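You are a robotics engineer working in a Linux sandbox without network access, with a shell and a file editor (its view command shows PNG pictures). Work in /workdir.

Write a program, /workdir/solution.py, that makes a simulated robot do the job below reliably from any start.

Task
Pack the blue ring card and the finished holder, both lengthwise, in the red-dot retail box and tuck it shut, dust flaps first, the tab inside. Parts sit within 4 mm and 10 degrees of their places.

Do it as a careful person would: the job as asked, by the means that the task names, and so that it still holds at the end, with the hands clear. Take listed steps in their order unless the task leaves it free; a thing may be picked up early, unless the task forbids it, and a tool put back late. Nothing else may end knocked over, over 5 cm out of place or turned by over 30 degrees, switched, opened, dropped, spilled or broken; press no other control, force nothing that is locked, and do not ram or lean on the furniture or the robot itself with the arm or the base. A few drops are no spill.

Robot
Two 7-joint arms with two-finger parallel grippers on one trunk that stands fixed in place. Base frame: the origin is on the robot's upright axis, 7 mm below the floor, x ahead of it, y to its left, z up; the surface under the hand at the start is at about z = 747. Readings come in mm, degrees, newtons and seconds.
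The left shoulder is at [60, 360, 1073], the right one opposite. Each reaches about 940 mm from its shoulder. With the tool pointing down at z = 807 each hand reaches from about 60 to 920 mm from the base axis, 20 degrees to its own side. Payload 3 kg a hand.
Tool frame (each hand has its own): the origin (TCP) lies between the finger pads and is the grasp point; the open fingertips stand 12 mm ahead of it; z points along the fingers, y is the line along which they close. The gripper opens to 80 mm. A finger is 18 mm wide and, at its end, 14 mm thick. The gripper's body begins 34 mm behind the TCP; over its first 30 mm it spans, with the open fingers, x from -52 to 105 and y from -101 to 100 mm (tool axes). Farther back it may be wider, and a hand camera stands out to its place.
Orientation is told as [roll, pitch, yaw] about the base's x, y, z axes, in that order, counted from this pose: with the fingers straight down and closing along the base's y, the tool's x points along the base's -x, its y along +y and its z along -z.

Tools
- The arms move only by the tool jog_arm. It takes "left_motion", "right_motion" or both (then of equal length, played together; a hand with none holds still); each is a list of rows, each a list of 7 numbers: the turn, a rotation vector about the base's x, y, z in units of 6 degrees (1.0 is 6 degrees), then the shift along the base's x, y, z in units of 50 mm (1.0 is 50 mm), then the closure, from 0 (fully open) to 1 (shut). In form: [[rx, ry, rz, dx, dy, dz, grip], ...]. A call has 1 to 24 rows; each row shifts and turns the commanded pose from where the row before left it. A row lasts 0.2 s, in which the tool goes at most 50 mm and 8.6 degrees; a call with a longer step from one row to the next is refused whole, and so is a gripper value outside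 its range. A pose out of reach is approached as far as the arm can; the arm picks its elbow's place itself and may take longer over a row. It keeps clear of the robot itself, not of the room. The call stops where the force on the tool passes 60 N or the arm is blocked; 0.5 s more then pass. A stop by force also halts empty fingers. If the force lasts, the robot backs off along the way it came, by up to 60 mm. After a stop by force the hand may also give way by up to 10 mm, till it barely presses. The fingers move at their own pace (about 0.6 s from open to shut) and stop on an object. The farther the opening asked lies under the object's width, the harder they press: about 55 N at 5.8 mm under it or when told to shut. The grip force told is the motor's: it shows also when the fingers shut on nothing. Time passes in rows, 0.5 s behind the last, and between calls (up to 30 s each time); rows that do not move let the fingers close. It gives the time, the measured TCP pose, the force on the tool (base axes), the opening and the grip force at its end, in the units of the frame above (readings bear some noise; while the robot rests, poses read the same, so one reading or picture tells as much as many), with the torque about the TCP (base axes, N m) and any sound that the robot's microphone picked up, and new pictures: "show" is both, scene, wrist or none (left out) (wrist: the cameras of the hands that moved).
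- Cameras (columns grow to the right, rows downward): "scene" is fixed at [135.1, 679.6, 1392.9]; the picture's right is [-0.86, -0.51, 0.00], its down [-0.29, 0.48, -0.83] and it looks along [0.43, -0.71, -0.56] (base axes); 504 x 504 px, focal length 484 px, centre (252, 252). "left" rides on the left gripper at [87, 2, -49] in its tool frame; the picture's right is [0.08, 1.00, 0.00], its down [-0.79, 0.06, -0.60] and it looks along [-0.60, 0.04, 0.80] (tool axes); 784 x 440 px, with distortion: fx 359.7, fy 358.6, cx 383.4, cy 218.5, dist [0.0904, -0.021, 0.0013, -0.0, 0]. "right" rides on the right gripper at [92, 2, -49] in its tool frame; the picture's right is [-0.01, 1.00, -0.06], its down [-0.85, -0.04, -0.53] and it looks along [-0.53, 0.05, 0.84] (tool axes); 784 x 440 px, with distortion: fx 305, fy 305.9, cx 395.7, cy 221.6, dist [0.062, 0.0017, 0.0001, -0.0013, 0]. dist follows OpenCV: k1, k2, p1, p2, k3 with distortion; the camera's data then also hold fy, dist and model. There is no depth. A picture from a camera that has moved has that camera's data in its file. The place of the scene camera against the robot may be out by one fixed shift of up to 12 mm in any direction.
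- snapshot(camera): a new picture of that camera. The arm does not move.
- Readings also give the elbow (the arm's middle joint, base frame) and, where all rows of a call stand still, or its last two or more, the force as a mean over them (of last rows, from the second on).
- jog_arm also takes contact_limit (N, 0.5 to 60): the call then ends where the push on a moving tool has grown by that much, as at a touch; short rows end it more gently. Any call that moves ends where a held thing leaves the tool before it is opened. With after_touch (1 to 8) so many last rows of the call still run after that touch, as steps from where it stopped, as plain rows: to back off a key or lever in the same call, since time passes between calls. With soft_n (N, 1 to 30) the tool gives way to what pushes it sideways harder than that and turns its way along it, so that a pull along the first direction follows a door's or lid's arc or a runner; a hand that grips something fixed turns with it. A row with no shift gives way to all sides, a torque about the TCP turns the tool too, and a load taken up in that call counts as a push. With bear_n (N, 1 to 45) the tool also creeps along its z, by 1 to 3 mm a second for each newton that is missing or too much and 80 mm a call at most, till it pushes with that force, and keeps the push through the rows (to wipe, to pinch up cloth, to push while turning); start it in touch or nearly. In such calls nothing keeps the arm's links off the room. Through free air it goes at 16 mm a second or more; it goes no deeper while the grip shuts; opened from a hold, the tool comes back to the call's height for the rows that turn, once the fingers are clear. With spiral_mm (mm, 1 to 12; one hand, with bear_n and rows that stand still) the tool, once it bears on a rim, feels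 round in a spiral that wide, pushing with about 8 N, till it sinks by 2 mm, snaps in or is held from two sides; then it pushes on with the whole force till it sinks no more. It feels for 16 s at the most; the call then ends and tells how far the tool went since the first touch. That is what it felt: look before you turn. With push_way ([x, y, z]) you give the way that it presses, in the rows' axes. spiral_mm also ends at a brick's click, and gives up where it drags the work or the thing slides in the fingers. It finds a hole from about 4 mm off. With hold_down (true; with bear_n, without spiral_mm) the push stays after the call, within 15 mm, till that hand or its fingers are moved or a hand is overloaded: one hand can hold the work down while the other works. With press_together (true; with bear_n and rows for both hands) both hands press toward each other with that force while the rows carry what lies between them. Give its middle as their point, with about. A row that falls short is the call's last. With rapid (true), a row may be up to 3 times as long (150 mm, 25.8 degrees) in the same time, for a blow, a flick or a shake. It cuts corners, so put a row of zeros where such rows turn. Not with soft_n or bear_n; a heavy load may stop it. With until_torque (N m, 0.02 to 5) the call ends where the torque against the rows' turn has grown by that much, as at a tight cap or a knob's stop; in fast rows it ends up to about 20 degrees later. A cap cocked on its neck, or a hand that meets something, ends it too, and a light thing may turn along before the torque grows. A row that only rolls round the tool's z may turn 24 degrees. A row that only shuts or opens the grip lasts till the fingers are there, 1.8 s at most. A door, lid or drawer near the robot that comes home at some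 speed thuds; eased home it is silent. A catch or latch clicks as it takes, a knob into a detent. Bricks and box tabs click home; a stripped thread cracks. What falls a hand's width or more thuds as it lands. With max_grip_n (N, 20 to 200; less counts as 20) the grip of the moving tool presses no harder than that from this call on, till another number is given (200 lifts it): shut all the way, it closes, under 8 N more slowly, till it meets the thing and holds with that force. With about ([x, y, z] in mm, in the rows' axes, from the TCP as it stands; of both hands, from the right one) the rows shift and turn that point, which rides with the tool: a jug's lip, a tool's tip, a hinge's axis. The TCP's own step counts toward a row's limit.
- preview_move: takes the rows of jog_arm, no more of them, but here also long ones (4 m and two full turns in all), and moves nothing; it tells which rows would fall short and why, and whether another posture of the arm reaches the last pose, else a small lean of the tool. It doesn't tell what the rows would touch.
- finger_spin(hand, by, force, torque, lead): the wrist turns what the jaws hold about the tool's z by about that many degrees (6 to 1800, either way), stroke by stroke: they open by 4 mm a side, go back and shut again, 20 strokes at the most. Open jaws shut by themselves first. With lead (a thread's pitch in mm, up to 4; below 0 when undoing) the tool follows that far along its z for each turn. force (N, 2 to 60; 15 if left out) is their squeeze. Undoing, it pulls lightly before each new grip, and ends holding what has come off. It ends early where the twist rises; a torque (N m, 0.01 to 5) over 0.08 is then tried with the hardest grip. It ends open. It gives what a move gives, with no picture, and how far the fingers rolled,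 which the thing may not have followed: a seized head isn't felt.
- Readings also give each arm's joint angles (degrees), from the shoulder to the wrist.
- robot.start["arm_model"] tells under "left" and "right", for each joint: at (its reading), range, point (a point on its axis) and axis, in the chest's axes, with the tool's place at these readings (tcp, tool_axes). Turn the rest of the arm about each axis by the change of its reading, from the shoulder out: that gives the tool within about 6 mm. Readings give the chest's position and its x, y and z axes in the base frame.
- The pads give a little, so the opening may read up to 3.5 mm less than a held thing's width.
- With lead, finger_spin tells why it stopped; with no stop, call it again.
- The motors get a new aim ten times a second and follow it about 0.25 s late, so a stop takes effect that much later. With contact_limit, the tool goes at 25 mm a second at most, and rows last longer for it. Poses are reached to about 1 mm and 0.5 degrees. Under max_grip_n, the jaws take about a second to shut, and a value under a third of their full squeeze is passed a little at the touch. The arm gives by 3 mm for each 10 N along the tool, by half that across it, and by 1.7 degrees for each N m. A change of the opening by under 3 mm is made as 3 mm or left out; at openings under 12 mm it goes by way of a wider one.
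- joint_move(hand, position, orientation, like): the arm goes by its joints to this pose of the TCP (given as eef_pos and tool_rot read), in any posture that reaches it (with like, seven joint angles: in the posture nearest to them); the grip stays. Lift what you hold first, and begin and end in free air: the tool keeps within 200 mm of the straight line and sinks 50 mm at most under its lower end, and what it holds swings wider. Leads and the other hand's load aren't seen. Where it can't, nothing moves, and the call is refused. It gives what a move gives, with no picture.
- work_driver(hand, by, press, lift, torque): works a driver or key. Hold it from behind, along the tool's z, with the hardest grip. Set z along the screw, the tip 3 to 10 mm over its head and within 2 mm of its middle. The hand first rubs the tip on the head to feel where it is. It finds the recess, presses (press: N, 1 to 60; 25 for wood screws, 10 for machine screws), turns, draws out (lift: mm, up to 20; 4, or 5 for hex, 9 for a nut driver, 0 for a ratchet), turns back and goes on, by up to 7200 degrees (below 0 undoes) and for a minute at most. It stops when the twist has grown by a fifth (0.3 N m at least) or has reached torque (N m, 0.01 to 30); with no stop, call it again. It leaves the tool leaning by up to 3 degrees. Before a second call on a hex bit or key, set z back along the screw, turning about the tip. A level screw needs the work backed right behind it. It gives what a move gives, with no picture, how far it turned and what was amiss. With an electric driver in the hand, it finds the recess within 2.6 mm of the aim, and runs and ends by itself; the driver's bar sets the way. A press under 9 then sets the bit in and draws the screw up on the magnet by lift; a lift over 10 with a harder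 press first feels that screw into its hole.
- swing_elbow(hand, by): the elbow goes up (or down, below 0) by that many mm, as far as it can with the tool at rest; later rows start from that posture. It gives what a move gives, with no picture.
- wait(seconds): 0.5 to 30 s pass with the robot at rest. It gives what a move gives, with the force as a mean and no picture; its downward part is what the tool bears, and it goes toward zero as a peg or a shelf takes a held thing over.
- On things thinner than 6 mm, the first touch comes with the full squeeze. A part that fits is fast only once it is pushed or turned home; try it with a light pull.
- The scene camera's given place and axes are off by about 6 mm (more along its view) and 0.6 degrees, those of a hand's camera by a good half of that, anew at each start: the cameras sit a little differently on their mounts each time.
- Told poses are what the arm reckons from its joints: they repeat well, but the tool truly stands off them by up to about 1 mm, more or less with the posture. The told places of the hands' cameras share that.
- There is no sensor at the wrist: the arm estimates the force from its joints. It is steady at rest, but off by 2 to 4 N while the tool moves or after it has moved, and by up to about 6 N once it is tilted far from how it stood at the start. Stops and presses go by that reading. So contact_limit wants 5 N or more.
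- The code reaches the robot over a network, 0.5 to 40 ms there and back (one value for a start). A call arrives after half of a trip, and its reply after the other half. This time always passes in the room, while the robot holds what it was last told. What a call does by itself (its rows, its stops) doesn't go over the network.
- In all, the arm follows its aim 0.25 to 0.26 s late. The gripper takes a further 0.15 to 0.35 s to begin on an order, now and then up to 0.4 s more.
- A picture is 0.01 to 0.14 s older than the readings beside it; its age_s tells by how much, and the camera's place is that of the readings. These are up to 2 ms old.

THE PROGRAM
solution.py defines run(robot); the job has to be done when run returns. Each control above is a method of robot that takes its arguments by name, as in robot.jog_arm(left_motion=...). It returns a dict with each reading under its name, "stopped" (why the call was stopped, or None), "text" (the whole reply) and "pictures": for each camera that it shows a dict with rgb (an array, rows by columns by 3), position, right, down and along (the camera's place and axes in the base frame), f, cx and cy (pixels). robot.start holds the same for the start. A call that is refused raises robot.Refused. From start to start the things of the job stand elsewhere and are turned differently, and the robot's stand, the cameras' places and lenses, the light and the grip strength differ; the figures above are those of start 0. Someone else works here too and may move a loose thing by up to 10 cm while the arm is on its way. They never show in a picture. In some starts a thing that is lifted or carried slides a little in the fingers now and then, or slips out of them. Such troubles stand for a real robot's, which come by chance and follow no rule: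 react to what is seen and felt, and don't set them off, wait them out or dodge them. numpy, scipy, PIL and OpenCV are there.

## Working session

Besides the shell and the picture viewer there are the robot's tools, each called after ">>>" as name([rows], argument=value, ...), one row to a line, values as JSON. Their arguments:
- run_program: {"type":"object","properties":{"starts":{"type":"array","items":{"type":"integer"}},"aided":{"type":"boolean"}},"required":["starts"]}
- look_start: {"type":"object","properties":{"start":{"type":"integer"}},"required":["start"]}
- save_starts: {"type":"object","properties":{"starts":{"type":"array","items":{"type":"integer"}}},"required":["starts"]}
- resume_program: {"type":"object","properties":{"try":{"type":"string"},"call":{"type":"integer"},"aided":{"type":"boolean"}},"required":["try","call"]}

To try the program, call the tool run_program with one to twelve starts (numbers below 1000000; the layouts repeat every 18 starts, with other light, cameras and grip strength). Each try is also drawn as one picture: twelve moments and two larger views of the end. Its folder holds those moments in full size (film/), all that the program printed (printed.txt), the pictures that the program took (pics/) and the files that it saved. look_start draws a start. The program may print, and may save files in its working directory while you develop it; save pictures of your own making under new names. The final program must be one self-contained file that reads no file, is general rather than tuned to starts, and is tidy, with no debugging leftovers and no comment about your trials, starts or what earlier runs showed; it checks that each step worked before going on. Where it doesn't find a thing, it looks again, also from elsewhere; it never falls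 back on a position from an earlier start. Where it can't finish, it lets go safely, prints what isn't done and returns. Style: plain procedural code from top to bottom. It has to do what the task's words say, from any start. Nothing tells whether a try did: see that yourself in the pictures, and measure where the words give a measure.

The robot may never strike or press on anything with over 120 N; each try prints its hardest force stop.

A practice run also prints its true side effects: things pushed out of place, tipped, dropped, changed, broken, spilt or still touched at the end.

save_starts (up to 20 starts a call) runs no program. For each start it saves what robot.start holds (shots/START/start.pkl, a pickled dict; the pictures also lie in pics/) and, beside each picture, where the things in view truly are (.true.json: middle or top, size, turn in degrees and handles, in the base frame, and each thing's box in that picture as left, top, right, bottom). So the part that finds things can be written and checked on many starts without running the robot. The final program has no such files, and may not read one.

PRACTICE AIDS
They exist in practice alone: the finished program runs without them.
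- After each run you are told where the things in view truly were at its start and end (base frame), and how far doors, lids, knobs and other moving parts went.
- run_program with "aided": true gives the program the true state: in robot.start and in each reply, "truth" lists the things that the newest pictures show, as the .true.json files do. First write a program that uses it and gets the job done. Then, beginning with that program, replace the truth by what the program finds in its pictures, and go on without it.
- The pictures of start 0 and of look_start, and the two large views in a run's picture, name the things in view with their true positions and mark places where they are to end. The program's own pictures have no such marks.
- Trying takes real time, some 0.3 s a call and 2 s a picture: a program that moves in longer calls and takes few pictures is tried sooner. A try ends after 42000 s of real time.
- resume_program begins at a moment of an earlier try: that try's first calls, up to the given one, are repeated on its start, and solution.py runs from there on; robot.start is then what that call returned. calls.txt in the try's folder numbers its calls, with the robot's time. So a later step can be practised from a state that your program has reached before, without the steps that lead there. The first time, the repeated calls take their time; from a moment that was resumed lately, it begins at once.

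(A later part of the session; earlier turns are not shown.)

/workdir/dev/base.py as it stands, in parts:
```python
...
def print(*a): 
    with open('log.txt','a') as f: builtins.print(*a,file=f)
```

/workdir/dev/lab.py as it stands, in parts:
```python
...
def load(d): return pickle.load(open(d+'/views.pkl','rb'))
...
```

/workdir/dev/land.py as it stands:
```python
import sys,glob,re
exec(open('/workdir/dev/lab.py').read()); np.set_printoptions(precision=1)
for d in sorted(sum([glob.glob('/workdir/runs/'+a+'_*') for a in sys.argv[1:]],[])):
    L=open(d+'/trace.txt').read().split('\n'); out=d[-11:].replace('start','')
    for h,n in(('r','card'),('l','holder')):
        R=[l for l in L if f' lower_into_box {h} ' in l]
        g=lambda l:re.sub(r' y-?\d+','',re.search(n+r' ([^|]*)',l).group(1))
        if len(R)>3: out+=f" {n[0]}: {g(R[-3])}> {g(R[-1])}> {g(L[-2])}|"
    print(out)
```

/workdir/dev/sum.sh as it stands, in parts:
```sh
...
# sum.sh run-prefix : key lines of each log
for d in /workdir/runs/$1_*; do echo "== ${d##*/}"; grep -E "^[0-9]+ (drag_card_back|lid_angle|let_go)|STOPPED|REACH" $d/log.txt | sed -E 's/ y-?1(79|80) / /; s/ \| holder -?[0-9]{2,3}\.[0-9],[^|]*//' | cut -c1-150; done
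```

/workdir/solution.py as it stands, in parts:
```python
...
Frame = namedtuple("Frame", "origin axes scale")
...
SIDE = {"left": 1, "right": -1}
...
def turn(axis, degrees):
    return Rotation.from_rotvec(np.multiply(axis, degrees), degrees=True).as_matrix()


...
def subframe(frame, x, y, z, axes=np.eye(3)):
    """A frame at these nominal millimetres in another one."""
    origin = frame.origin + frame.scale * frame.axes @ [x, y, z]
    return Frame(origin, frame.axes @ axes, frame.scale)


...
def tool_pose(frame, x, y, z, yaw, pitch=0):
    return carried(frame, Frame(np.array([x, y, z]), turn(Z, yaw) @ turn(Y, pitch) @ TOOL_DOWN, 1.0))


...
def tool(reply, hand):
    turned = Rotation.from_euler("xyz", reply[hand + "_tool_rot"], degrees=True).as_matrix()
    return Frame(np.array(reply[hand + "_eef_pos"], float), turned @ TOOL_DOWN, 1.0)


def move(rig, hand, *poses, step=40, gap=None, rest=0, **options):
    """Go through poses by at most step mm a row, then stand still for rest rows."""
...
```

>>> run_program(starts=[14,18,28,30,31,32,33,34,35,36,37,38], aided=true)

```text
start 14: the program ran to its end; ended at 399 s after 298 calls; force stops 0; side effects: none; picture: runs/033_start14/film.png
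truly, at the start (base frame, mm): ring card middle [446.0, -104.0, 795.0], turned 95.0 degrees; finished holder middle [418.0, 282.0, 770.0], turned 154.0 degrees; red-dot retail box right dust flap middle [534.0, 25.0, 877.0], turned to 92.0 degrees (shut 0.0, open 90.0); red-dot retail box tuck tab middle [541.0, 107.0, 897.0], turned to 20.0 degrees (shut 90.0, open 22.0); red-dot retail box lid middle [540.0, 107.0, 880.0], turned to 100.0 degrees (shut 0.0, open 110.0); red-dot retail box left dust flap middle [520.0, 186.0, 877.0], turned to 92.0 degrees (shut 0.0, open 90.0); red-dot retail box middle [527.0, 106.0, 807.0], turned -85.0 degrees; packing pallet middle [487.0, 102.0, 759.0], turned -85.0 degrees; green-sealed box middle [606.0, 619.0, 800.0], turned -95.0 degrees
truly, at the end (base frame, mm): red-dot retail box right dust flap middle [533.0, 34.0, 868.0], turned to 0.9 degrees (shut 0.0, open 90.0); red-dot retail box lid middle [527.0, 106.0, 869.0], turned to -0.0 degrees (shut 0.0, open 110.0); red-dot retail box middle [526.0, 106.0, 807.0], turned -85.0 degrees; packing pallet middle [487.0, 102.0, 759.0], turned -85.0 degrees; retail box leaflet middle [785.0, 213.0, 866.0], turned -75.0 degrees
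truly, parts that move: red-dot retail box right dust flap turns from 0 (shut) to 90 (open) degrees: 92 at the start, -0 to 92 on the way, 0.9 at the end; red-dot retail box tuck tab turns from 90 (shut) to 22 (open) degrees: 20 at the start, -0 to 116.7 on the way, 87.9 at the end; red-dot retail box lid turns from 0 (shut) to 110 (open) degrees: 100 at the start, -0 to 175 on the way, -0 at the end; red-dot retail box left dust flap turns from 0 (shut) to 90 (open) degrees: 92 at the start, -0 to 92 on the way, 0.9 at the end
The card and the holder are packed, and the box is tucked shut.

start 18: the program ran to its end; ended at 391 s after 297 calls; force stops 0; side effects: none; picture: runs/033_start18/film.png
truly, at the start (base frame, mm): ring card middle [456.0, -157.0, 808.0], turned 90.0 degrees; finished holder middle [442.0, 237.0, 784.0], turned -142.0 degrees; red-dot retail box left dust flap middle [553.0, 126.0, 890.0], turned to 92.0 degrees (shut 0.0, open 90.0); red-dot retail box tuck tab middle [567.0, 45.0, 910.0], turned to 20.0 degrees (shut 90.0, open 22.0); red-dot retail box lid middle [567.0, 45.0, 893.0], turned to 100.0 degrees (shut 0.0, open 110.0); red-dot retail box right dust flap middle [554.0, -35.0, 890.0], turned to 92.0 degrees (shut 0.0, open 90.0); red-dot retail box middle [553.0, 45.0, 820.0], turned -90.0 degrees; packing pallet middle [514.0, 45.0, 772.0], turned -90.0 degrees
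truly, at the end (base frame, mm): red-dot retail box right dust flap middle [553.0, -27.0, 881.0], turned to 0.9 degrees (shut 0.0, open 90.0); red-dot retail box lid middle [553.0, 45.0, 882.0], turned to -0.0 degrees (shut 0.0, open 110.0); red-dot retail box middle [552.0, 45.0, 820.0], turned -90.0 degrees; packing pallet middle [514.0, 45.0, 772.0], turned -90.0 degrees; retail box leaflet middle [845.0, 101.0, 879.0], turned -103.0 degrees
truly, parts that move: red-dot retail box left dust flap turns from 0 (shut) to 90 (open) degrees: 92 at the start, -0 to 92 on the way, 0.9 at the end; red-dot retail box tuck tab turns from 90 (shut) to 22 (open) degrees: 20 at the start, -0 to 121.8 on the way, 87.9 at the end; red-dot retail box lid turns from 0 (shut) to 110 (open) degrees: 100 at the start, -0 to 175 on the way, -0 at the end; red-dot retail box right dust flap turns from 0 (shut) to 90 (open) degrees: 92 at the start, -0 to 92 on the way, 0.9 at the end
The card and the holder are packed, and the box is tucked shut.

start 28: the program ran to its end; ended at 387 s after 297 calls; force stops 0; side effects: none; picture: runs/033_start28/film.png
truly, at the start (base frame, mm): ring card middle [444.0, -207.0, 807.0], turned 93.0 degrees; finished holder middle [432.0, 168.0, 784.0], turned -15.0 degrees; red-dot retail box left dust flap middle [529.0, 77.0, 889.0], turned to 92.0 degrees (shut 0.0, open 90.0); red-dot retail box right dust flap middle [536.0, -83.0, 889.0], turned to 92.0 degrees (shut 0.0, open 90.0); red-dot retail box tuck tab middle [546.0, -2.0, 909.0], turned to 20.0 degrees (shut 90.0, open 22.0); red-dot retail box lid middle [545.0, -3.0, 892.0], turned to 100.0 degrees (shut 0.0, open 110.0); red-dot retail box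 middle [532.0, -3.0, 820.0], turned -87.0 degrees; green-sealed box middle [619.0, 508.0, 814.0], turned -99.0 degrees; red-sealed box middle [676.0, 496.0, 814.0], turned -99.0 degrees; packing pallet middle [493.0, -5.0, 772.0], turned -87.0 degrees; blue-sealed box middle [733.0, 489.0, 814.0], turned -99.0 degrees; retail box leaflet middle [800.0, 32.0, 880.0], turned -77.0 degrees; ribbed foam stand middle [705.0, 494.0, 764.0], turned -99.0 degrees; orange-sealed box middle [790.0, 478.0, 814.0], turned -99.0 degrees
truly, at the end (base frame, mm): red-dot retail box right dust flap middle [536.0, -74.0, 880.0], turned to 0.9 degrees (shut 0.0, open 90.0); red-dot retail box lid middle [532.0, -3.0, 881.0], turned to -0.0 degrees (shut 0.0, open 110.0); red-dot retail box tuck tab middle [521.0, -4.0, 875.0], turned to 87.9 degrees (shut 90.0, open 22.0); red-dot retail box middle [531.0, -3.0, 820.0], turned -87.0 degrees; packing pallet middle [493.0, -5.0, 772.0], turned -87.0 degrees; retail box leaflet middle [800.0, 32.0, 880.0], turned -77.0 degrees
truly, parts that move: red-dot retail box left dust flap turns from 0 (shut) to 90 (open) degrees: 92 at the start, -0 to 92 on the way, 0.9 at the end; red-dot retail box right dust flap turns from 0 (shut) to 90 (open) degrees: 92 at the start, -0 to 92 on the way, 0.9 at the end; red-dot retail box tuck tab turns from 90 (shut) to 22 (open) degrees: 20 at the start, -0 to 120.4 on the way, 87.9 at the end; red-dot retail box lid turns from 0 (shut) to 110 (open) degrees: 100 at the start, -0 to 175 on the way, -0 at the end
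The card and the holder are packed, and the box is tucked shut.

start 30: the program ran to its end; ended at 269 s after 218 calls; force stops 0; side effects: none; picture: runs/033_start30/film.png
truly, at the start (base frame, mm): ring card middle [394.0, -194.0, 792.0], turned 92.0 degrees; finished holder middle [395.0, 196.0, 768.0], turned 162.0 degrees; red-dot retail box right dust flap middle [489.0, -69.0, 875.0], turned to 92.0 degrees (shut 0.0, open 90.0); red-dot retail box tuck tab middle [499.0, 13.0, 895.0], turned to 20.0 degrees (shut 90.0, open 22.0); red-dot retail box lid middle [499.0, 13.0, 878.0], turned to 100.0 degrees (shut 0.0, open 110.0); red-dot retail box left dust flap middle [483.0, 93.0, 875.0], turned to 92.0 degrees (shut 0.0, open 90.0); red-dot retail box middle [485.0, 12.0, 805.0], turned -88.0 degrees; green-sealed box middle [559.0, 448.0, 798.0], turned -91.0 degrees; red-sealed box middle [617.0, 445.0, 798.0], turned -91.0 degrees; packing pallet middle [446.0, 11.0, 757.0], turned -88.0 degrees; blue-sealed box middle [675.0, 446.0, 798.0], turned -91.0 degrees; retail box leaflet middle [753.0, 39.0, 864.0], turned -92.0 degrees; orange-sealed box middle [733.0, 442.0, 798.0], turned -91.0 degrees; ribbed foam stand middle [646.0, 446.0, 748.0], turned -91.0 degrees
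truly, at the end (base frame, mm): ring card middle [491.0, 13.0, 795.0], turned 92.0 degrees; finished holder middle [483.0, 14.0, 771.0], turned -88.0 degrees; red-dot retail box tuck tab middle [517.0, 13.0, 886.0], turned to 11.5 degrees (shut 90.0, open 22.0); red-dot retail box lid middle [504.0, 13.0, 874.0], turned to 139.9 degrees (shut 0.0, open 110.0); red-dot retail box right dust flap middle [488.0, -69.0, 875.0], turned to 91.4 degrees (shut 0.0, open 90.0); red-dot retail box left dust flap middle [482.0, 93.0, 875.0], turned to 91.4 degrees (shut 0.0, open 90.0); red-dot retail box middle [484.0, 12.0, 805.0], turned -88.0 degrees; packing pallet middle [446.0, 11.0, 757.0], turned -88.0 degrees; retail box leaflet middle [753.0, 39.0, 864.0], turned -92.0 degrees
truly, parts that move: red-dot retail box right dust flap turns from 0 (shut) to 90 (open) degrees: 92 at the start, 91.4 to 92 on the way, 91.4 at the end; red-dot retail box tuck tab turns from 90 (shut) to 22 (open) degrees: 20 at the start, -0 to 20 on the way, 11.5 at the end; red-dot retail box lid turns from 0 (shut) to 110 (open) degrees: 100 at the start, 100 to 175 on the way, 139.9 at the end; red-dot retail box left dust flap turns from 0 (shut) to 90 (open) degrees: 92 at the start, 91.4 to 92 on the way, 91.4 at the end
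Stopped: the right hand can't reach its place. Not done: pack the holder, fold the dust flaps, tuck the box shut.
The left hand could not draw back: the left hand can't reach its place

start 31: the program ran to its end; ended at 404 s after 298 calls; force stops 0; side effects: none; picture: runs/033_start31/film.png
truly, at the start (base frame, mm): ring card middle [514.0, -159.0, 793.0], turned 93.0 degrees; finished holder middle [473.0, 236.0, 770.0], turned -172.0 degrees; red-dot retail box right dust flap middle [603.0, -38.0, 872.0], turned to 92.0 degrees (shut 0.0, open 90.0); red-dot retail box left dust flap middle [595.0, 116.0, 872.0], turned to 92.0 degrees (shut 0.0, open 90.0); red-dot retail box tuck tab middle [612.0, 39.0, 891.0], turned to 20.0 degrees (shut 90.0, open 22.0); red-dot retail box lid middle [611.0, 39.0, 874.0], turned to 100.0 degrees (shut 0.0, open 110.0); red-dot retail box middle [599.0, 39.0, 805.0], turned -87.0 degrees; green-sealed box middle [631.0, 544.0, 801.0], turned -102.0 degrees; red-sealed box middle [688.0, 530.0, 801.0], turned -102.0 degrees; packing pallet middle [561.0, 37.0, 759.0], turned -87.0 degrees; blue-sealed box middle [745.0, 520.0, 801.0], turned -102.0 degrees; orange-sealed box middle [801.0, 506.0, 801.0], turned -102.0 degrees; ribbed foam stand middle [716.0, 526.0, 751.0], turned -102.0 degrees; retail box leaflet middle [892.0, 47.0, 867.0], turned -83.0 degrees
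truly, at the end (base frame, mm): red-dot retail box right dust flap middle [602.0, -30.0, 863.0], turned to 0.9 degrees (shut 0.0, open 90.0); red-dot retail box lid middle [599.0, 39.0, 864.0], turned to -0.0 degrees (shut 0.0, open 110.0); red-dot retail box middle [598.0, 39.0, 805.0], turned -87.0 degrees; packing pallet middle [561.0, 37.0, 759.0], turned -87.0 degrees; retail box leaflet middle [892.0, 47.0, 867.0], turned -83.0 degrees
truly, parts that move: red-dot retail box right dust flap turns from 0 (shut) to 90 (open) degrees: 92 at the start, -0 to 92 on the way, 0.9 at the end; red-dot retail box left dust flap turns from 0 (shut) to 90 (open) degrees: 92 at the start, -0 to 92 on the way, 0.9 at the end; red-dot retail box tuck tab turns from 90 (shut) to 22 (open) degrees: 20 at the start, -0 to 119.3 on the way, 87.8 at the end; red-dot retail box lid turns from 0 (shut) to 110 (open) degrees: 100 at the start, -0 to 175 on the way, -0 at the end
The card and the holder are packed, and the box is tucked shut.

start 32: the program ran to its end; ended at 345 s after 267 calls; force stops 0; side effects: none; picture: runs/033_start32/film.png
truly, at the start (base frame, mm): ring card middle [446.0, -104.0, 795.0], turned 95.0 degrees; finished holder middle [418.0, 283.0, 770.0], turned 154.0 degrees; red-dot retail box right dust flap middle [534.0, 26.0, 877.0], turned to 92.0 degrees (shut 0.0, open 90.0); red-dot retail box tuck tab middle [541.0, 107.0, 897.0], turned to 20.0 degrees (shut 90.0, open 22.0); red-dot retail box lid middle [540.0, 107.0, 880.0], turned to 100.0 degrees (shut 0.0, open 110.0); red-dot retail box left dust flap middle [520.0, 187.0, 877.0], turned to 92.0 degrees (shut 0.0, open 90.0); red-dot retail box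 middle [527.0, 106.0, 807.0], turned -85.0 degrees; packing pallet middle [487.0, 103.0, 759.0], turned -85.0 degrees; green-sealed box middle [606.0, 619.0, 800.0], turned -95.0 degrees; red-sealed box middle [664.0, 612.0, 800.0], turned -95.0 degrees; blue-sealed box middle [722.0, 610.0, 800.0], turned -95.0 degrees; retail box leaflet middle [785.0, 213.0, 866.0], turned -75.0 degrees; ribbed foam stand middle [693.0, 612.0, 750.0], turned -95.0 degrees; orange-sealed box middle [779.0, 603.0, 800.0], turned -95.0 degrees
truly, at the end (base frame, mm): ring card middle [532.0, 107.0, 798.0], turned 95.0 degrees; finished holder middle [522.0, 104.0, 773.0], turned -85.0 degrees; red-dot retail box tuck tab middle [558.0, 109.0, 889.0], turned to 11.6 degrees (shut 90.0, open 22.0); red-dot retail box right dust flap middle [533.0, 26.0, 877.0], turned to 91.3 degrees (shut 0.0, open 90.0); red-dot retail box lid middle [546.0, 108.0, 876.0], turned to 139.7 degrees (shut 0.0, open 110.0); red-dot retail box left dust flap middle [519.0, 187.0, 877.0], turned to 91.3 degrees (shut 0.0, open 90.0); red-dot retail box middle [526.0, 106.0, 807.0], turned -85.0 degrees; packing pallet middle [487.0, 103.0, 759.0], turned -85.0 degrees; retail box leaflet middle [785.0, 213.0, 866.0], turned -75.0 degrees
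truly, parts that move: red-dot retail box right dust flap turns from 0 (shut) to 90 (open) degrees: 92 at the start, 91.3 to 92 on the way, 91.3 at the end; red-dot retail box tuck tab turns from 90 (shut) to 22 (open) degrees: 20 at the start, -0 to 20 on the way, 11.6 at the end; red-dot retail box lid turns from 0 (shut) to 110 (open) degrees: 100 at the start, 100 to 175 on the way, 139.7 at the end; red-dot retail box left dust flap turns from 0 (shut) to 90 (open) degrees: 92 at the start, 91.3 to 92 on the way, 91.3 at the end
Trying again: stopped in row 4 (right hand): the held thing left the tool; the commanded pose is now the measured one.
Trying again: stopped in row 4 (left hand): the arm was blocked (arm near the other arm); the commanded pose is now the measured one.
Stopped: the right hand can't reach its place. Not done: pack the holder, fold the dust flaps, tuck the box shut.

start 33: the program ran to its end; ended at 387 s after 332 calls; force stops 0; side effects: none; picture: runs/033_start33/film.png
truly, at the start (base frame, mm): ring card middle [369.0, -146.0, 803.0], turned 89.0 degrees; finished holder middle [377.0, 232.0, 783.0], turned -91.0 degrees; orange-sealed box middle [687.0, 454.0, 812.0], turned -124.0 degrees; blue-sealed box middle [640.0, 488.0, 812.0], turned -124.0 degrees; red-sealed box middle [591.0, 519.0, 812.0], turned -124.0 degrees; red-dot retail box right dust flap middle [465.0, -33.0, 881.0], turned to 92.0 degrees (shut 0.0, open 90.0); green-sealed box middle [544.0, 553.0, 812.0], turned -124.0 degrees; red-dot retail box left dust flap middle [468.0, 120.0, 881.0], turned to 92.0 degrees (shut 0.0, open 90.0); red-dot retail box tuck tab middle [480.0, 43.0, 900.0], turned to 20.0 degrees (shut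 90.0, open 22.0); ribbed foam stand middle [616.0, 504.0, 763.0], turned -124.0 degrees; red-dot retail box lid middle [479.0, 43.0, 884.0], turned to 100.0 degrees (shut 0.0, open 110.0); retail box leaflet middle [720.0, 114.0, 878.0], turned -92.0 degrees; red-dot retail box middle [466.0, 43.0, 815.0], turned -91.0 degrees; packing pallet middle [429.0, 44.0, 770.0], turned -91.0 degrees
truly, at the end (base frame, mm): red-dot retail box left dust flap middle [468.0, 119.0, 881.0], turned to 91.4 degrees (shut 0.0, open 90.0); red-dot retail box tuck tab middle [496.0, 42.0, 893.0], turned to 11.7 degrees (shut 90.0, open 22.0); red-dot retail box lid middle [484.0, 43.0, 881.0], turned to 138.4 degrees (shut 0.0, open 110.0); red-dot retail box middle [466.0, 43.0, 815.0], turned -91.0 degrees; red-dot retail box right dust flap middle [464.0, -33.0, 881.0], turned to 91.4 degrees (shut 0.0, open 90.0); packing pallet middle [429.0, 44.0, 770.0], turned -91.0 degrees; retail box leaflet middle [720.0, 114.0, 878.0], turned -92.0 degrees; red-sealed box middle [591.0, 519.0, 812.0], turned -124.0 degrees; green-sealed box middle [544.0, 553.0, 812.0], turned -124.0 degrees
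truly, parts that move: red-dot retail box right dust flap turns from 0 (shut) to 90 (open) degrees: 92 at the start, 91.4 to 92 on the way, 91.4 at the end; red-dot retail box left dust flap turns from 0 (shut) to 90 (open) degrees: 92 at the start, 91.4 to 92 on the way, 91.4 at the end; red-dot retail box tuck tab turns from 90 (shut) to 22 (open) degrees: 20 at the start, -0 to 20 on the way, 11.7 at the end; red-dot retail box lid turns from 0 (shut) to 110 (open) degrees: 100 at the start, 100 to 175 on the way, 138.4 at the end; export carton right bottom flap turns from 90 (shut) to 0 (open) degrees: -0 at the start, -0 to -0 on the way, -0 at the end; export carton back bottom flap turns from 90 (shut) to 0 (open) degrees: 0 at the start, 0 to 0 on the way, 0 at the end
Stopped: the holder was not found standing. Not done: pack the holder, fold the dust flaps, tuck the box shut.

start 34: the program ran to its end; ended at 403 s after 298 calls; force stops 0; side effects: none; picture: runs/033_start34/film.png
truly, at the start (base frame, mm): ring card middle [466.0, -146.0, 805.0], turned 92.0 degrees; finished holder middle [453.0, 222.0, 782.0], turned 180.0 degrees; red-dot retail box left dust flap middle [549.0, 130.0, 884.0], turned to 92.0 degrees (shut 0.0, open 90.0); red-dot retail box right dust flap middle [556.0, -25.0, 884.0], turned to 92.0 degrees (shut 0.0, open 90.0); red-dot retail box tuck tab middle [566.0, 53.0, 904.0], turned to 20.0 degrees (shut 90.0, open 22.0); red-dot retail box lid middle [565.0, 53.0, 887.0], turned to 100.0 degrees (shut 0.0, open 110.0); red-dot retail box middle [552.0, 52.0, 817.0], turned -88.0 degrees; packing pallet middle [514.0, 51.0, 771.0], turned -88.0 degrees; red-sealed box middle [704.0,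 493.0, 812.0], turned -126.0 degrees; retail box leaflet middle [807.0, -7.0, 879.0], turned -93.0 degrees; green-sealed box middle [659.0, 529.0, 812.0], turned -126.0 degrees; blue-sealed box middle [752.0, 461.0, 812.0], turned -126.0 degrees; orange-sealed box middle [797.0, 425.0, 812.0], turned -126.0 degrees; ribbed foam stand middle [728.0, 478.0, 763.0], turned -126.0 degrees
truly, at the end (base frame, mm): red-dot retail box right dust flap middle [555.0, -17.0, 876.0], turned to 0.8 degrees (shut 0.0, open 90.0); red-dot retail box lid middle [552.0, 52.0, 877.0], turned to -0.0 degrees (shut 0.0, open 110.0); red-dot retail box middle [552.0, 52.0, 817.0], turned -87.0 degrees; packing pallet middle [514.0, 51.0, 771.0], turned -88.0 degrees; retail box leaflet middle [807.0, -7.0, 879.0], turned -93.0 degrees
truly, parts that move: red-dot retail box left dust flap turns from 0 (shut) to 90 (open) degrees: 92 at the start, -0 to 92 on the way, 0.8 at the end; red-dot retail box right dust flap turns from 0 (shut) to 90 (open) degrees: 92 at the start, -0 to 92 on the way, 0.8 at the end; red-dot retail box tuck tab turns from 90 (shut) to 22 (open) degrees: 20 at the start, -0 to 116.6 on the way, 87.8 at the end; red-dot retail box lid turns from 0 (shut) to 110 (open) degrees: 100 at the start, 0 to 175 on the way, -0 at the end
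The card and the holder are packed, and the box is tucked shut.

start 35: the program ran to its end; ended at 407 s after 298 calls; force stops 0; side effects: none; picture: runs/033_start35/film.png
truly, at the start (base frame, mm): ring card middle [411.0, -168.0, 804.0], turned 96.0 degrees; finished holder middle [378.0, 210.0, 781.0], turned 46.0 degrees; red-dot retail box right dust flap middle [492.0, -44.0, 882.0], turned to 92.0 degrees (shut 0.0, open 90.0); red-dot retail box tuck tab middle [497.0, 33.0, 901.0], turned to 20.0 degrees (shut 90.0, open 22.0); red-dot retail box lid middle [496.0, 33.0, 885.0], turned to 100.0 degrees (shut 0.0, open 110.0); red-dot retail box left dust flap middle [476.0, 108.0, 882.0], turned to 92.0 degrees (shut 0.0, open 90.0); retail box leaflet middle [757.0, 21.0, 879.0], turned -84.0 degrees; red-dot retail box middle [483.0, 32.0, 816.0], turned -84.0 degrees; red-sealed box middle [545.0, 492.0, 814.0], turned -105.0 degrees; green-sealed box middle [489.0, 509.0, 814.0], turned -105.0 degrees; packing pallet middle [446.0, 28.0, 771.0], turned -84.0 degrees; blue-sealed box middle [601.0, 479.0, 814.0], turned -105.0 degrees; orange-sealed box middle [657.0, 462.0, 814.0], turned -105.0 degrees; ribbed foam stand middle [573.0, 487.0, 763.0], turned -105.0 degrees
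truly, at the end (base frame, mm): red-dot retail box right dust flap middle [491.0, -36.0, 874.0], turned to 0.8 degrees (shut 0.0, open 90.0); red-dot retail box lid middle [484.0, 32.0, 875.0], turned to -0.0 degrees (shut 0.0, open 110.0); red-dot retail box middle [483.0, 31.0, 816.0], turned -84.0 degrees; packing pallet middle [446.0, 28.0, 771.0], turned -84.0 degrees; retail box leaflet middle [757.0, 21.0, 879.0], turned -84.0 degrees
truly, parts that move: red-dot retail box right dust flap turns from 0 (shut) to 90 (open) degrees: 92 at the start, -0 to 92 on the way, 0.8 at the end; red-dot retail box tuck tab turns from 90 (shut) to 22 (open) degrees: 20 at the start, -0 to 122 on the way, 87.8 at the end; red-dot retail box lid turns from 0 (shut) to 110 (open) degrees: 100 at the start, -0 to 175 on the way, -0 at the end; red-dot retail box left dust flap turns from 0 (shut) to 90 (open) degrees: 92 at the start, -0 to 92 on the way, 0.8 at the end
The card and the holder are packed, and the box is tucked shut.

start 36: the program ran to its end; ended at 399 s after 297 calls; force stops 0; side effects: none; picture: runs/033_start36/film.png
truly, at the start (base frame, mm): ring card middle [456.0, -157.0, 808.0], turned 90.0 degrees; finished holder middle [442.0, 237.0, 784.0], turned -142.0 degrees; red-dot retail box left dust flap middle [553.0, 126.0, 890.0], turned to 92.0 degrees (shut 0.0, open 90.0); red-dot retail box right dust flap middle [554.0, -35.0, 890.0], turned to 92.0 degrees (shut 0.0, open 90.0); red-dot retail box tuck tab middle [567.0, 45.0, 910.0], turned to 20.0 degrees (shut 90.0, open 22.0); red-dot retail box lid middle [567.0, 45.0, 893.0], turned to 100.0 degrees (shut 0.0, open 110.0); orange-sealed box middle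 [807.0, 428.0, 814.0], turned -139.0 degrees; blue-sealed box middle [771.0, 473.0, 814.0], turned -139.0 degrees; red-dot retail box middle [553.0, 45.0, 820.0], turned -90.0 degrees; retail box leaflet middle [845.0, 101.0, 879.0], turned -103.0 degrees; red-sealed box middle [731.0, 515.0, 814.0], turned -139.0 degrees; green-sealed box middle [694.0, 560.0, 814.0], turned -139.0 degrees; ribbed foam stand middle [752.0, 495.0, 764.0], turned -139.0 degrees; packing pallet middle [514.0, 45.0, 772.0], turned -90.0 degrees
truly, at the end (base frame, mm): red-dot retail box right dust flap middle [554.0, -27.0, 881.0], turned to 0.9 degrees (shut 0.0, open 90.0); red-dot retail box lid middle [553.0, 45.0, 882.0], turned to -0.0 degrees (shut 0.0, open 110.0); red-dot retail box middle [552.0, 45.0, 820.0], turned -89.0 degrees; packing pallet middle [514.0, 45.0, 772.0], turned -90.0 degrees; retail box leaflet middle [845.0, 101.0, 879.0], turned -103.0 degrees
truly, parts that move: red-dot retail box left dust flap turns from 0 (shut) to 90 (open) degrees: 92 at the start, -0 to 92 on the way, 0.9 at the end; red-dot retail box right dust flap turns from 0 (shut) to 90 (open) degrees: 92 at the start, -0 to 92 on the way, 0.9 at the end; red-dot retail box tuck tab turns from 90 (shut) to 22 (open) degrees: 20 at the start, -0 to 122.9 on the way, 87.9 at the end; red-dot retail box lid turns from 0 (shut) to 110 (open) degrees: 100 at the start, -0 to 175 on the way, -0 at the end
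The card and the holder are packed, and the box is tucked shut.

start 37: the program ran to its end; ended at 426 s after 319 calls; force stops 0; side effects: none; picture: runs/033_start37/film.png
truly, at the start (base frame, mm): ring card middle [414.0, -111.0, 794.0], turned 85.0 degrees; finished holder middle [444.0, 254.0, 771.0], turned 19.0 degrees; red-dot retail box left dust flap middle [532.0, 146.0, 872.0], turned to 92.0 degrees (shut 0.0, open 90.0); red-dot retail box right dust flap middle [518.0, -5.0, 872.0], turned to 92.0 degrees (shut 0.0, open 90.0); red-dot retail box tuck tab middle [538.0, 69.0, 891.0], turned to 20.0 degrees (shut 90.0, open 22.0); red-dot retail box lid middle [537.0, 69.0, 875.0], turned to 100.0 degrees (shut 0.0, open 110.0); green-sealed box middle [614.0, 494.0, 804.0], turned -85.0 degrees; red-sealed box middle [672.0, 498.0, 804.0], turned -85.0 degrees; blue-sealed box middle [729.0, 506.0, 804.0], turned -85.0 degrees; retail box leaflet middle [806.0, 43.0, 869.0], turned -99.0 degrees; red-dot retail box middle [524.0, 70.0, 806.0], turned -95.0 degrees; orange-sealed box middle [787.0, 509.0, 804.0], turned -85.0 degrees; ribbed foam stand middle [701.0, 503.0, 753.0], turned -85.0 degrees
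truly, at the end (base frame, mm): red-dot retail box right dust flap middle [518.0, 3.0, 863.0], turned to 0.9 degrees (shut 0.0, open 90.0); red-dot retail box lid middle [525.0, 70.0, 865.0], turned to -0.0 degrees (shut 0.0, open 110.0); red-dot retail box middle [524.0, 70.0, 806.0], turned -95.0 degrees; packing pallet middle [487.0, 74.0, 761.0], turned -95.0 degrees; retail box leaflet middle [806.0, 43.0, 869.0], turned -99.0 degrees
truly, parts that move: red-dot retail box left dust flap turns from 0 (shut) to 90 (open) degrees: 92 at the start, -0 to 92 on the way, 0.9 at the end; red-dot retail box right dust flap turns from 0 (shut) to 90 (open) degrees: 92 at the start, -0 to 92 on the way, 0.9 at the end; red-dot retail box tuck tab turns from 90 (shut) to 22 (open) degrees: 20 at the start, -0 to 124.9 on the way, 87.8 at the end; red-dot retail box lid turns from 0 (shut) to 110 (open) degrees: 100 at the start, -0 to 175 on the way, -0 at the end
The card and the holder are packed, and the box is tucked shut.

start 38: the program ran to its end; ended at 442 s after 331 calls; force stops 0; side effects: none; picture: runs/033_start38/film.png
truly, at the start (base frame, mm): ring card middle [427.0, -253.0, 811.0], turned 88.0 degrees; finished holder middle [419.0, 149.0, 786.0], turned 7.0 degrees; red-dot retail box right dust flap middle [531.0, -134.0, 894.0], turned to 92.0 degrees (shut 0.0, open 90.0); red-dot retail box left dust flap middle [537.0, 30.0, 894.0], turned to 92.0 degrees (shut 0.0, open 90.0); red-dot retail box tuck tab middle [548.0, -52.0, 915.0], turned to 20.0 degrees (shut 90.0, open 22.0); red-dot retail box lid middle [547.0, -52.0, 897.0], turned to 100.0 degrees (shut 0.0, open 110.0); red-sealed box middle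 [718.0, 424.0, 816.0], turned -108.0 degrees; green-sealed box middle [663.0, 443.0, 816.0], turned -108.0 degrees; blue-sealed box middle [774.0, 408.0, 816.0], turned -108.0 degrees; orange-sealed box middle [828.0, 389.0, 816.0], turned -108.0 degrees; red-dot retail box middle [534.0, -52.0, 823.0], turned -92.0 degrees; ribbed foam stand middle [746.0, 417.0, 766.0], turned -108.0 degrees
truly, at the end (base frame, mm): red-dot retail box right dust flap middle [531.0, -125.0, 885.0], turned to 0.9 degrees (shut 0.0, open 90.0); red-dot retail box lid middle [534.0, -53.0, 886.0], turned to -0.0 degrees (shut 0.0, open 110.0); red-dot retail box tuck tab middle [523.0, -53.0, 880.0], turned to 88.1 degrees (shut 90.0, open 22.0); red-dot retail box middle [533.0, -53.0, 823.0], turned -92.0 degrees; packing pallet middle [494.0, -51.0, 775.0], turned -92.0 degrees; retail box leaflet middle [829.0, -66.0, 881.0], turned -101.0 degrees
truly, parts that move: red-dot retail box right dust flap turns from 0 (shut) to 90 (open) degrees: 92 at the start, -0 to 92 on the way, 0.9 at the end; red-dot retail box left dust flap turns from 0 (shut) to 90 (open) degrees: 92 at the start, -0 to 92 on the way, 0.9 at the end; red-dot retail box tuck tab turns from 90 (shut) to 22 (open) degrees: 20 at the start, -0 to 125 on the way, 88.1 at the end; red-dot retail box lid turns from 0 (shut) to 110 (open) degrees: 100 at the start, -0 to 175 on the way, -0 at the end; export carton right bottom flap turns from 90 (shut) to 0 (open) degrees: -0 at the start, -0 to -0 on the way, -0 at the end
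The card and the holder are packed, and the box is tucked shut.
```

```bash
cd /workdir && python dev/land.py 033; for s in 30 32 33 37 38; do echo == $s; grep -E "STOPPED|REACH|drag_card|_in_box|lid_angle" runs/033_start$s/log.txt | sed -E 's/\| L9.*tab [0-9]+//' | cut -c1-190; done
```

```text
033_14 c: 6.1,0.5,45 t0 h0 > 6.0,-0.5,-9 t0 h0 > 7.0,-0.6,-9 t0 h0 | h: -1.9,1.2,55 t90 h13 > -1.9,1.2,-34 t91 h8 > -0.9,1.1,-34 t91 h8 |
033_18 c: 7.0,0.0,47 t0 h1 > 7.0,0.0,-9 t0 h1 > 7.0,-0.0,-9 t0 h1 | h: -1.0,1.0,56 t90 h12 > -1.0,0.0,-33 t91 h8 > -1.0,0.0,-33 t91 h8 |
033_28 c: 6.0,-0.3,41 t0 h2 > 6.0,-0.3,-10 t0 h-0 > 7.0,-0.4,-10 t0 h-0 | h: -1.0,-0.9,54 t89 h12 > -2.1,-1.9,-33 t91 h8 > -1.0,-0.9,-33 t91 h8 |
033_30 c: 7.0,0.7,46 t0 h0 > 7.0,0.7,-10 t0 h0 > 7.0,0.7,-10 t0 h0 | h: 0.1,2.0,55 t90 h11 > -0.9,2.0,-34 t91 h9 > -0.9,2.0,-34 t91 h9 |
033_31 c: 5.9,-2.3,45 t0 h-0 > 4.9,-2.3,-9 t1 h1 > 6.9,-2.4,-9 t0 h1 | h: -1.9,1.1,53 t90 h11 > -3.1,-1.8,-33 t91 h8 > -2.1,-0.9,-33 t91 h8 |
033_32 c: 5.0,-0.4,132 t0 h1 > 4.0,-0.4,-9 t3 h0 > 6.1,0.5,-9 t0 h0 | h: -1.1,-0.9,54 t90 h12 > -4.2,-1.6,-34 t97 h8 > -4.2,-1.6,-34 t97 h8 |
033_33 c: 6.0,0.1,45 t1 h1 > 6.0,0.1,-9 t0 h-0 > -1.0,-0.0,-9 t10 h-1 | h: -1.0,-0.0,54 t90 h12 > -4.0,-0.1,-31 t98 h7 > -4.0,-0.1,-31 t98 h7 |
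033_34 c: 7.0,-1.3,41 t0 h0 > 7.0,-1.3,-9 t0 h0 > 7.0,-0.4,-9 t0 h0 | h: -1.0,1.0,54 t90 h11 > -2.0,0.1,-32 t91 h8 > -1.9,1.1,-32 t91 h8 |
033_35 c: 6.0,-0.6,44 t0 h1 > 5.9,-1.6,-9 t0 h1 > 7.0,-0.8,-9 t0 h1 | h: -0.8,2.1,55 t90 h11 > -1.9,1.2,-32 t91 h8 > -0.8,2.1,-32 t91 h8 |
033_36 c: 7.0,-0.0,47 t0 h1 > 7.0,-1.0,-9 t0 h1 > 8.0,-1.1,-9 t0 h1 | h: -1.0,0.0,56 t90 h13 > -1.0,-1.0,-33 t91 h8 > -1.0,-1.0,-33 t91 h8 |
033_37 c: 6.0,0.5,45 t0 h-0 > 5.9,1.5,-9 t0 h-0 > 6.9,1.6,-9 t0 h-0 | h: -2.1,0.8,53 t90 h12 > -3.1,0.7,-32 t91 h8 > -2.1,0.8,-32 t91 h8 |
033_38 c: 7.0,-0.8,47 t0 h0 > 6.0,-0.8,-9 t0 h0 > 9.0,-0.7,-9 t0 h0 | h: -1.0,1.0,57 t90 h11 > -2.0,0.9,-34 t91 h8 > 0.9,2.0,-34 t90 h8 |
== 30
REACH 138 ['measure_held', 'bring_over_box'] ['row 5 (row 5: joint 4 at its end (1 is at the shoulder); short by 24.0 mm and 6.0 degrees)']
REACH 139 ['measure_held', 'bring_over_box'] ['row 2 (row 2: joint 4 at its end (1 is at the shoulder); short by 25.0 mm and 4.0 degrees)']
157 card_in_box 7.4 box t0 | card 7.0,0.7,-10 t0 y-180 h0 | holder -82.0,187.2,-37 t91 y-110 h9 
167 card_in_box 7.4 box t0 | card 7.0,0.7,-10 t0 y-180 h0 | holder -82.0,187.2,-37 t91 y-110 h9 
REACH 205 ['measure_held', 'bring_over_box'] ['row 2 (row 2: the arm would meet the other arm; short by 5.0 mm and 1.0 degrees)']
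REACH 214 ['park', 'pack'] ['row 3 (row 3: the arm would meet the other arm; short by 6.0 mm and 3.0 degrees)']
REACH 216 ['let_go'] ['row 3 (row 3: the arm would meet the other arm; short by 6.0 mm and 0.0 degrees)']
== 32
REACH 139 ['measure_held', 'bring_over_box'] ['row 2 (row 2: joint 4 at its end (1 is at the shoulder); short by 11.0 mm and 2.0 degrees)']
STOPPED 144 stopped in row 4 (right hand): the held thing left the tool; the commanded pose is now the measured one
155 card_in_box -7.4 box t0 | card -1.0,0.1,-10 t9 y-180 h0 | holder -91.9,185.9,-37 t91 y-121 h8 
165 card_in_box -7.4 box t0 | card -1.0,0.1,-10 t9 y-180 h0 | holder -91.9,185.9,-37 t91 y-121 h8 
REACH 194 ['measure_held', 'bring_over_box'] ['row 4 (row 4: the arm would meet the other arm; short by 20.0 mm and 4.0 degrees)']
STOPPED 194 stopped in row 4 (left hand): the arm was blocked (arm near the other arm); the commanded pose is now the measured one
207 holder_in_box - box t0 | card -1.0,0.1,-10 t9 y-180 h0 | holder -91.9,185.9,-37 t91 y-121 h8 
213 holder_in_box - box t0 | card -1.0,0.1,-10 t9 y-180 h0 | holder -91.9,185.9,-37 t91 y-121 h8 
213 holder_in_box - box t0 | card -1.0,0.1,-10 t9 y-180 h0 | holder -91.9,185.9,-37 t91 y-121 h8 
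213 card_in_box -7.9 box t0 | card -1.0,0.1,-10 t9 y-180 h0 | holder -91.9,185.9,-37 t91 y-121 h8 
REACH 242 ['measure_held', 'bring_over_box'] ['row 4 (row 4: the arm would meet the other arm; short by 5.0 mm and 1.0 degrees)']
251 card_in_box 6.9 box t0 | card 6.1,0.5,-9 t0 y-180 h0 | holder 51.6,15.5,131 t90 y-25 h24 
251 drag_card_back 6.9 box t0 | card 6.1,0.5,-9 t0 y-180 h0 | holder 51.6,15.5,131 t90 y-25 h24 
REACH 263 ['park', 'pack'] ['row 4 (row 4: the arm would meet the other arm; short by 25.0 mm and 7.0 degrees)']
== 33
REACH 138 ['measure_held', 'bring_over_box'] ['row 5 (row 5: joint 4 at its end (1 is at the shoulder); short by 17.0 mm and 4.0 degrees)']
REACH 139 ['measure_held', 'bring_over_box'] ['row 2 (row 2: joint 2, 4 at its end (1 is at the shoulder); short by 32.0 mm and 6.0 degrees)']
157 card_in_box 6.5 box t0 | card 6.0,0.1,-9 t0 y-180 h-0 | holder -92.5,187.3,-32 t90 y0 h-0 
167 card_in_box 6.0 box t0 | card 6.0,0.1,-9 t0 y-180 h-0 | holder -92.5,187.3,-32 t90 y0 h-0 
REACH 195 ['measure_held', 'bring_over_box'] ['row 5 (row 5: joint 4 at its end (1 is at the shoulder); short by 16.0 mm and 4.0 degrees)']
REACH 196 ['measure_held', 'bring_over_box'] ['row 3 (row 3: the arm would meet the other arm; short by 6.0 mm and 1.0 degrees)']
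214 holder_in_box - box t0 | card -1.0,-0.0,-9 t10 y-180 h-1 | holder -4.0,-0.1,-31 t98 y-1 h7 
220 holder_in_box - box t0 | card -1.0,-0.0,-9 t10 y-180 h-1 | holder -4.0,-0.1,-31 t98 y-1 h7 
220 holder_in_box - box t0 | card -1.0,-0.0,-9 t10 y-180 h-1 | holder -4.0,-0.1,-31 t98 y-1 h7 
220 card_in_box -7.0 box t0 | card -1.0,-0.0,-9 t10 y-180 h-1 | holder -4.0,-0.1,-31 t98 y-1 h7 
REACH 239 ['measure_standing', 'find_part'] ['row 10 (row 10: joint 2, 4 at its end (1 is at the shoulder); short by 33.0 mm and 1.0 degrees)']
REACH 242 ['measure_standing', 'find_part'] ['row 2 (row 2: joint 2, 4 at its end (1 is at the shoulder); short by 20.0 mm and 1.0 degrees)']
REACH 245 ['measure_standing', 'find_part'] ['row 2 (row 2: joint 2, 4 at its end (1 is at the shoulder); short by 11.0 mm and 1.0 degrees)']
REACH 266 ['measure_standing', 'find_part'] ['row 9 (row 9: joint 2, 4 at its end (1 is at the shoulder); short by 11.0 mm and 0.0 degrees)']
REACH 269 ['measure_standing', 'find_part'] ['row 2 (row 2: joint 2, 4 at its end (1 is at the shoulder); short by 25.0 mm and 0.0 degrees)']
REACH 272 ['measure_standing', 'find_part'] ['row 2 (row 2: joint 2, 4 at its end (1 is at the shoulder); short by 24.0 mm and 1.0 degrees)']
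REACH 311 ['measure_standing', 'find_part'] ['row 11 (row 11: joint 2, 4 at its end (1 is at the shoulder); short by 15.0 mm and 7.0 degrees)']
REACH 320 ['measure_standing', 'find_part'] ['row 4 (row 4: joint 2, 4 at its end (1 is at the shoulder); short by 14.0 mm and 0.0 degrees)']
== 37
157 card_in_box 7.0 box t0 | card 5.9,1.5,-9 t0 y-180 h-0 | holder -96.0,176.2,-35 t91 y114 h7 
167 card_in_box 7.0 box t0 | card 5.9,1.5,-9 t0 y-180 h-0 | holder -96.0,176.2,-35 t91 y114 h7 
236 holder_in_box 0.7 box t0 | card 5.9,1.5,-9 t0 y-180 h-0 | holder -3.1,0.7,-32 t91 y0 h8 
  302 tilt_about_hinge<lid_angle LID 1.00 [12.7 -0.7  0.1] [  0.  -71.2  -0.4] s-0.1 0.1s
302 lid_angle 16.2 box t2 | card 6.9,1.6,-9 t2 y-180 h1 | holder -3.1,0.7,-31 t88 y0 h7 | L11 R11 lid 19 tab 102
  312 tilt_about_hinge<lid_angle LID 0.98 [12.4 -0.7  0.3] [  0.  -88.6  -0.4] s-0.1 0.0s
312 lid_angle -1.2 box t2 | card 6.9,1.6,-9 t2 y-180 h1 | holder -3.1,0.7,-31 t88 y0 h7 | L1 R1 lid -0 tab 88
== 38
157 card_in_box 6.5 box t0 | card 6.0,-0.8,-9 t0 y-180 h0 | holder -120.5,197.2,-37 t91 y99 h8 
167 card_in_box 6.5 box t0 | card 6.0,-0.8,-9 t0 y-180 h0 | holder -120.5,197.2,-37 t91 y99 h8 
214 holder_in_box 0.7 box t0 | card 6.0,-0.8,-9 t0 y-180 h0 | holder -2.0,0.9,-34 t91 y0 h8 
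  280 tilt_about_hinge<lid_angle LID 0.42 [16.8  0.8  1.1] [ -0.  -47.4  -0.1] s-0.0 0.0s
280 lid_angle - box t2 | card 8.0,-0.7,-10 t2 y-180 h0 | holder -1.1,2.0,-34 t88 y-2 h8 | L41 R41 lid 66 tab 32
  314 tilt_about_hinge<lid_angle LID 0.93 [14.   0.8  0.6] [ -0.  -67.   -0.1] s-0.0 0.0s
314 lid_angle 20.4 box t2 | card 8.0,-0.7,-10 t2 y-180 h0 | holder -0.1,2.0,-34 t88 y-2 h8 | L13 R13 lid 22 tab 104
  324 tilt_about_hinge<lid_angle LID 0.89 [13.5  0.8  0.4] [ -0.  -87.7  -0.1] s-0.0 0.0s
324 lid_angle -0.3 box t2 | card 8.0,-0.7,-10 t2 y-180 h0 | holder -0.1,2.0,-34 t88 y-1 h8 | L1 R1 lid -0 tab 88
```

```bash
cd /workdir && sed -n '/^20[3-9] /p;/^21[0-9] /p' runs/033_start30/trace.txt | cut -c1-80; sed -n '/^19[0-6] /p' runs/033_start32/trace.txt | cut -c1-80; python - <<'E'
import cv2,glob,numpy as np
T=[cv2.imread(sorted(glob.glob(f'/workdir/runs/033_start{s}/film/*'))[k]) for s,k in((30,-1),(30,-2),(32,-1))]
cv2.imwrite('/tmp/m.png',np.hstack(T))
import pickle
s=pickle.load(open('/workdir/shots/0/start.pkl','rb')); print(s['arm_model']['right'])
E
head -5 runs/033_start30/calls.txt
```

```text
203 245.7 bring_over_box l [484.8 -23.5 959.6] [ 0.   1.3 92.2] 5.1 [ 1.3  0.8 -
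204 248.8 measure_held r [ 362.4 -217.1  975.6] [ -0.6 -33.4  62.5] 79.8 [0.1 0.
205 249.8 measure_held r [ 356.1 -191.2  972.8] [ -0.3 -33.4  56.7] 79.8 [ 0.2 -
206 250.5 measure_held r [ 356.1 -191.3  972.3] [ -0.3 -33.3  56.6] 79.8 [ 0.2 -
208 251.5 lower_into_box l [484.6 -22.6 952.2] [ 0.   1.3 92.2] 5.1 [ 0.3  2.1 -
209 254.0 lower_into_box l [485.1 -22.9 904. ] [ 0.   1.3 92.2] 5.1 [ 0.5  1.5 -
210 255.5 lower_into_box l [485.1 -23.3 888.2] [ 0.   1.3 92.2] 5.1 [-1.9  0.  -
211 256.4 lower_into_box l [485.  -23.3 889.1] [ 0.   1.3 92.2] 5.1 [-1.  -0.3 -
212 258.7 lower_into_box l [484.9 -22.9 888.9] [-0.2  1.6 92.2] 12.2 [-0.6  0.8 
213 260.0 lower_into_box l [484.8 -22.1 934.2] [-0.2  1.6 92.2] 12.2 [ 0.6 -0.3 
214 261.1 park r [ 367.5 -214.1  982.6] [  0.1 -22.1  55.8] 79.8 [-0.2  0.8 -0.6
215 263.0 let_go l [484.8 -22.  933.9] [-0.2  1.6 92.2] 26.1 [ 0.2 -0.7 -1.8] bo
216 264.8 let_go l [484.2 -22.2 965.4] [-0.2  1.6 92.2] 26.1 [ 0.5  1.3 -1.3] bo
217 266.3 let_go r [ 367.7 -214.2  983. ] [  0.  -22.2  55.8] 79.8 [-0.8 -0.6 -0
218 268.6 let_go r [ 357.  -229.8 1089.4] [  0.  -22.1  55.8] 79.8 [-0.6 -1.4  0
190 231.3 pick l [384.5 299.3 798.2] [  0.1   0.  -26.1] 5.0 [0.3 1.2 0.8] box t
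191 232.4 lower_into_box l [384.8 298.7 839.2] [  0.1   0.  -26.2] 5.0 [-1.8  0.
192 237.3 bring_over_box l [529.   70.  962.7] [-0.2  1.5 94.9] 4.8 [-2.6  2.1  
193 238.8 measure_held r [ 413.9 -129.6  978. ] [ -0.1 -33.1  64.9] 80.0 [-1.3 -
194 240.1 measure_held r [402.4 -88.  973.4] [ -0.1 -32.8  55.7] 80.0 [-1.6 -0.2
195 245.2 pack l [384.5 298.8 828.6] [  0.1  -0.1 -25.9] 4.8 [-1.4  0.8  0.4] bo
196 247.1 pack l [384.6 298.9 798.7] [  0.1  -0.1 -25.8] 4.8 [-1.2  1.5  1.3] bo
{'at': [15.84, -5.31, 5.23, 123.21, 0.59, 62.15, 20.79], 'range': [[-164.0, 164.0], [-99.0, 99.0], [-164.0, 164.0], [6.0, 174.0], [-164.0, 164.0], [-33.0, 179.0], [-209.0, 119.0]], 'point': [[60.0, -360.0, 0.0], [60.0, -360.0, 0.0], [31.9, -368.0, 314.6], [108.5, -338.4, 322.2], [461.6, -203.5, 215.3], [461.6, -203.5, 215.3], [543.7, -172.3, 108.2]], 'axis': [[0.0, 0.0, 1.0], [-0.2729, 0.962, 0.0], [-0.089, -0.0253, 0.9957], [-0.3591, 0.9333, -0.0084], [0.826, 0.3136, -0.4683], [-0.3547, 0.935, 0.0006], [-0.0014, 0.0001, -1.0]], 'slides': [False, False, False, False, False, False, False], 'tcp': [543.5, -172.3, 8.2], 'tool_axes': [[-1.0, 0.0003, 0.0014], [0.0003, 1.0, 0.0001], [-0.0014, 0.0001, -1.0]]}
1 2.5 s jog_arm
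2 4.7 s jog_arm
3 5.4 s jog_arm
4 5.4 s snapshot
5 6.9 s jog_arm
```

View /tmp/m.png

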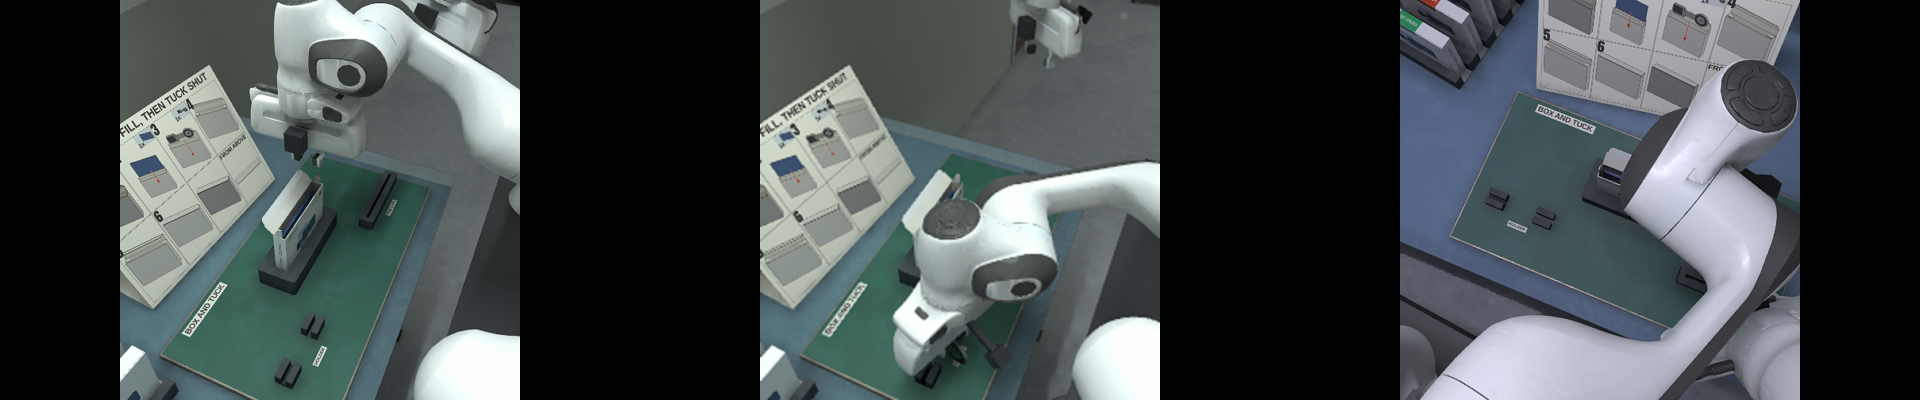

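```bash
cd /workdir && cat src/[a-z]_*.py > solution.py && cat >> solution.py <<'E'


def run(robot):
    def show(r,t):
        print(t,*[f"{h[0]} tcp{np.round(r[h+'_eef_pos'])} rot{np.round(r[h+'_tool_rot'])} el{np.round(r[h+'_elbow'])} q{np.round(r[h+'_joint angles'])}" for h in SIDE],sep='\n  ')
    show(robot.start,'start')
    rig = SimpleNamespace(robot=robot, reply=robot.start, mount={})
    rig.aim = {hand: tool(rig.reply, hand) for hand in SIDE}; rig.gap={'left':0,'right':80}
    box=Frame(np.array([485,12,867.]),turn(Z,2),1)
    def go(b,x,z,p):
        try: move(rig,'right',tool_pose(subframe(box,0,0,0,turn(Z,b)),x,0,z,0,p))
        except Trouble as t: print(t,[v for k,v in rig.reply.items() if 'reach' in k])
        show(rig.reply,(b,x,z,p))
    go(60,-260,110,-33); go(33,-188,95,-33)
    r=robot.swing_elbow(hand='right',by=200); show(r,'swung')
    go(33,-188,95,-33)
    r=robot.swing_elbow(hand='left',by=200); show(r,'swung left')
E
```

```text
(no output)
```

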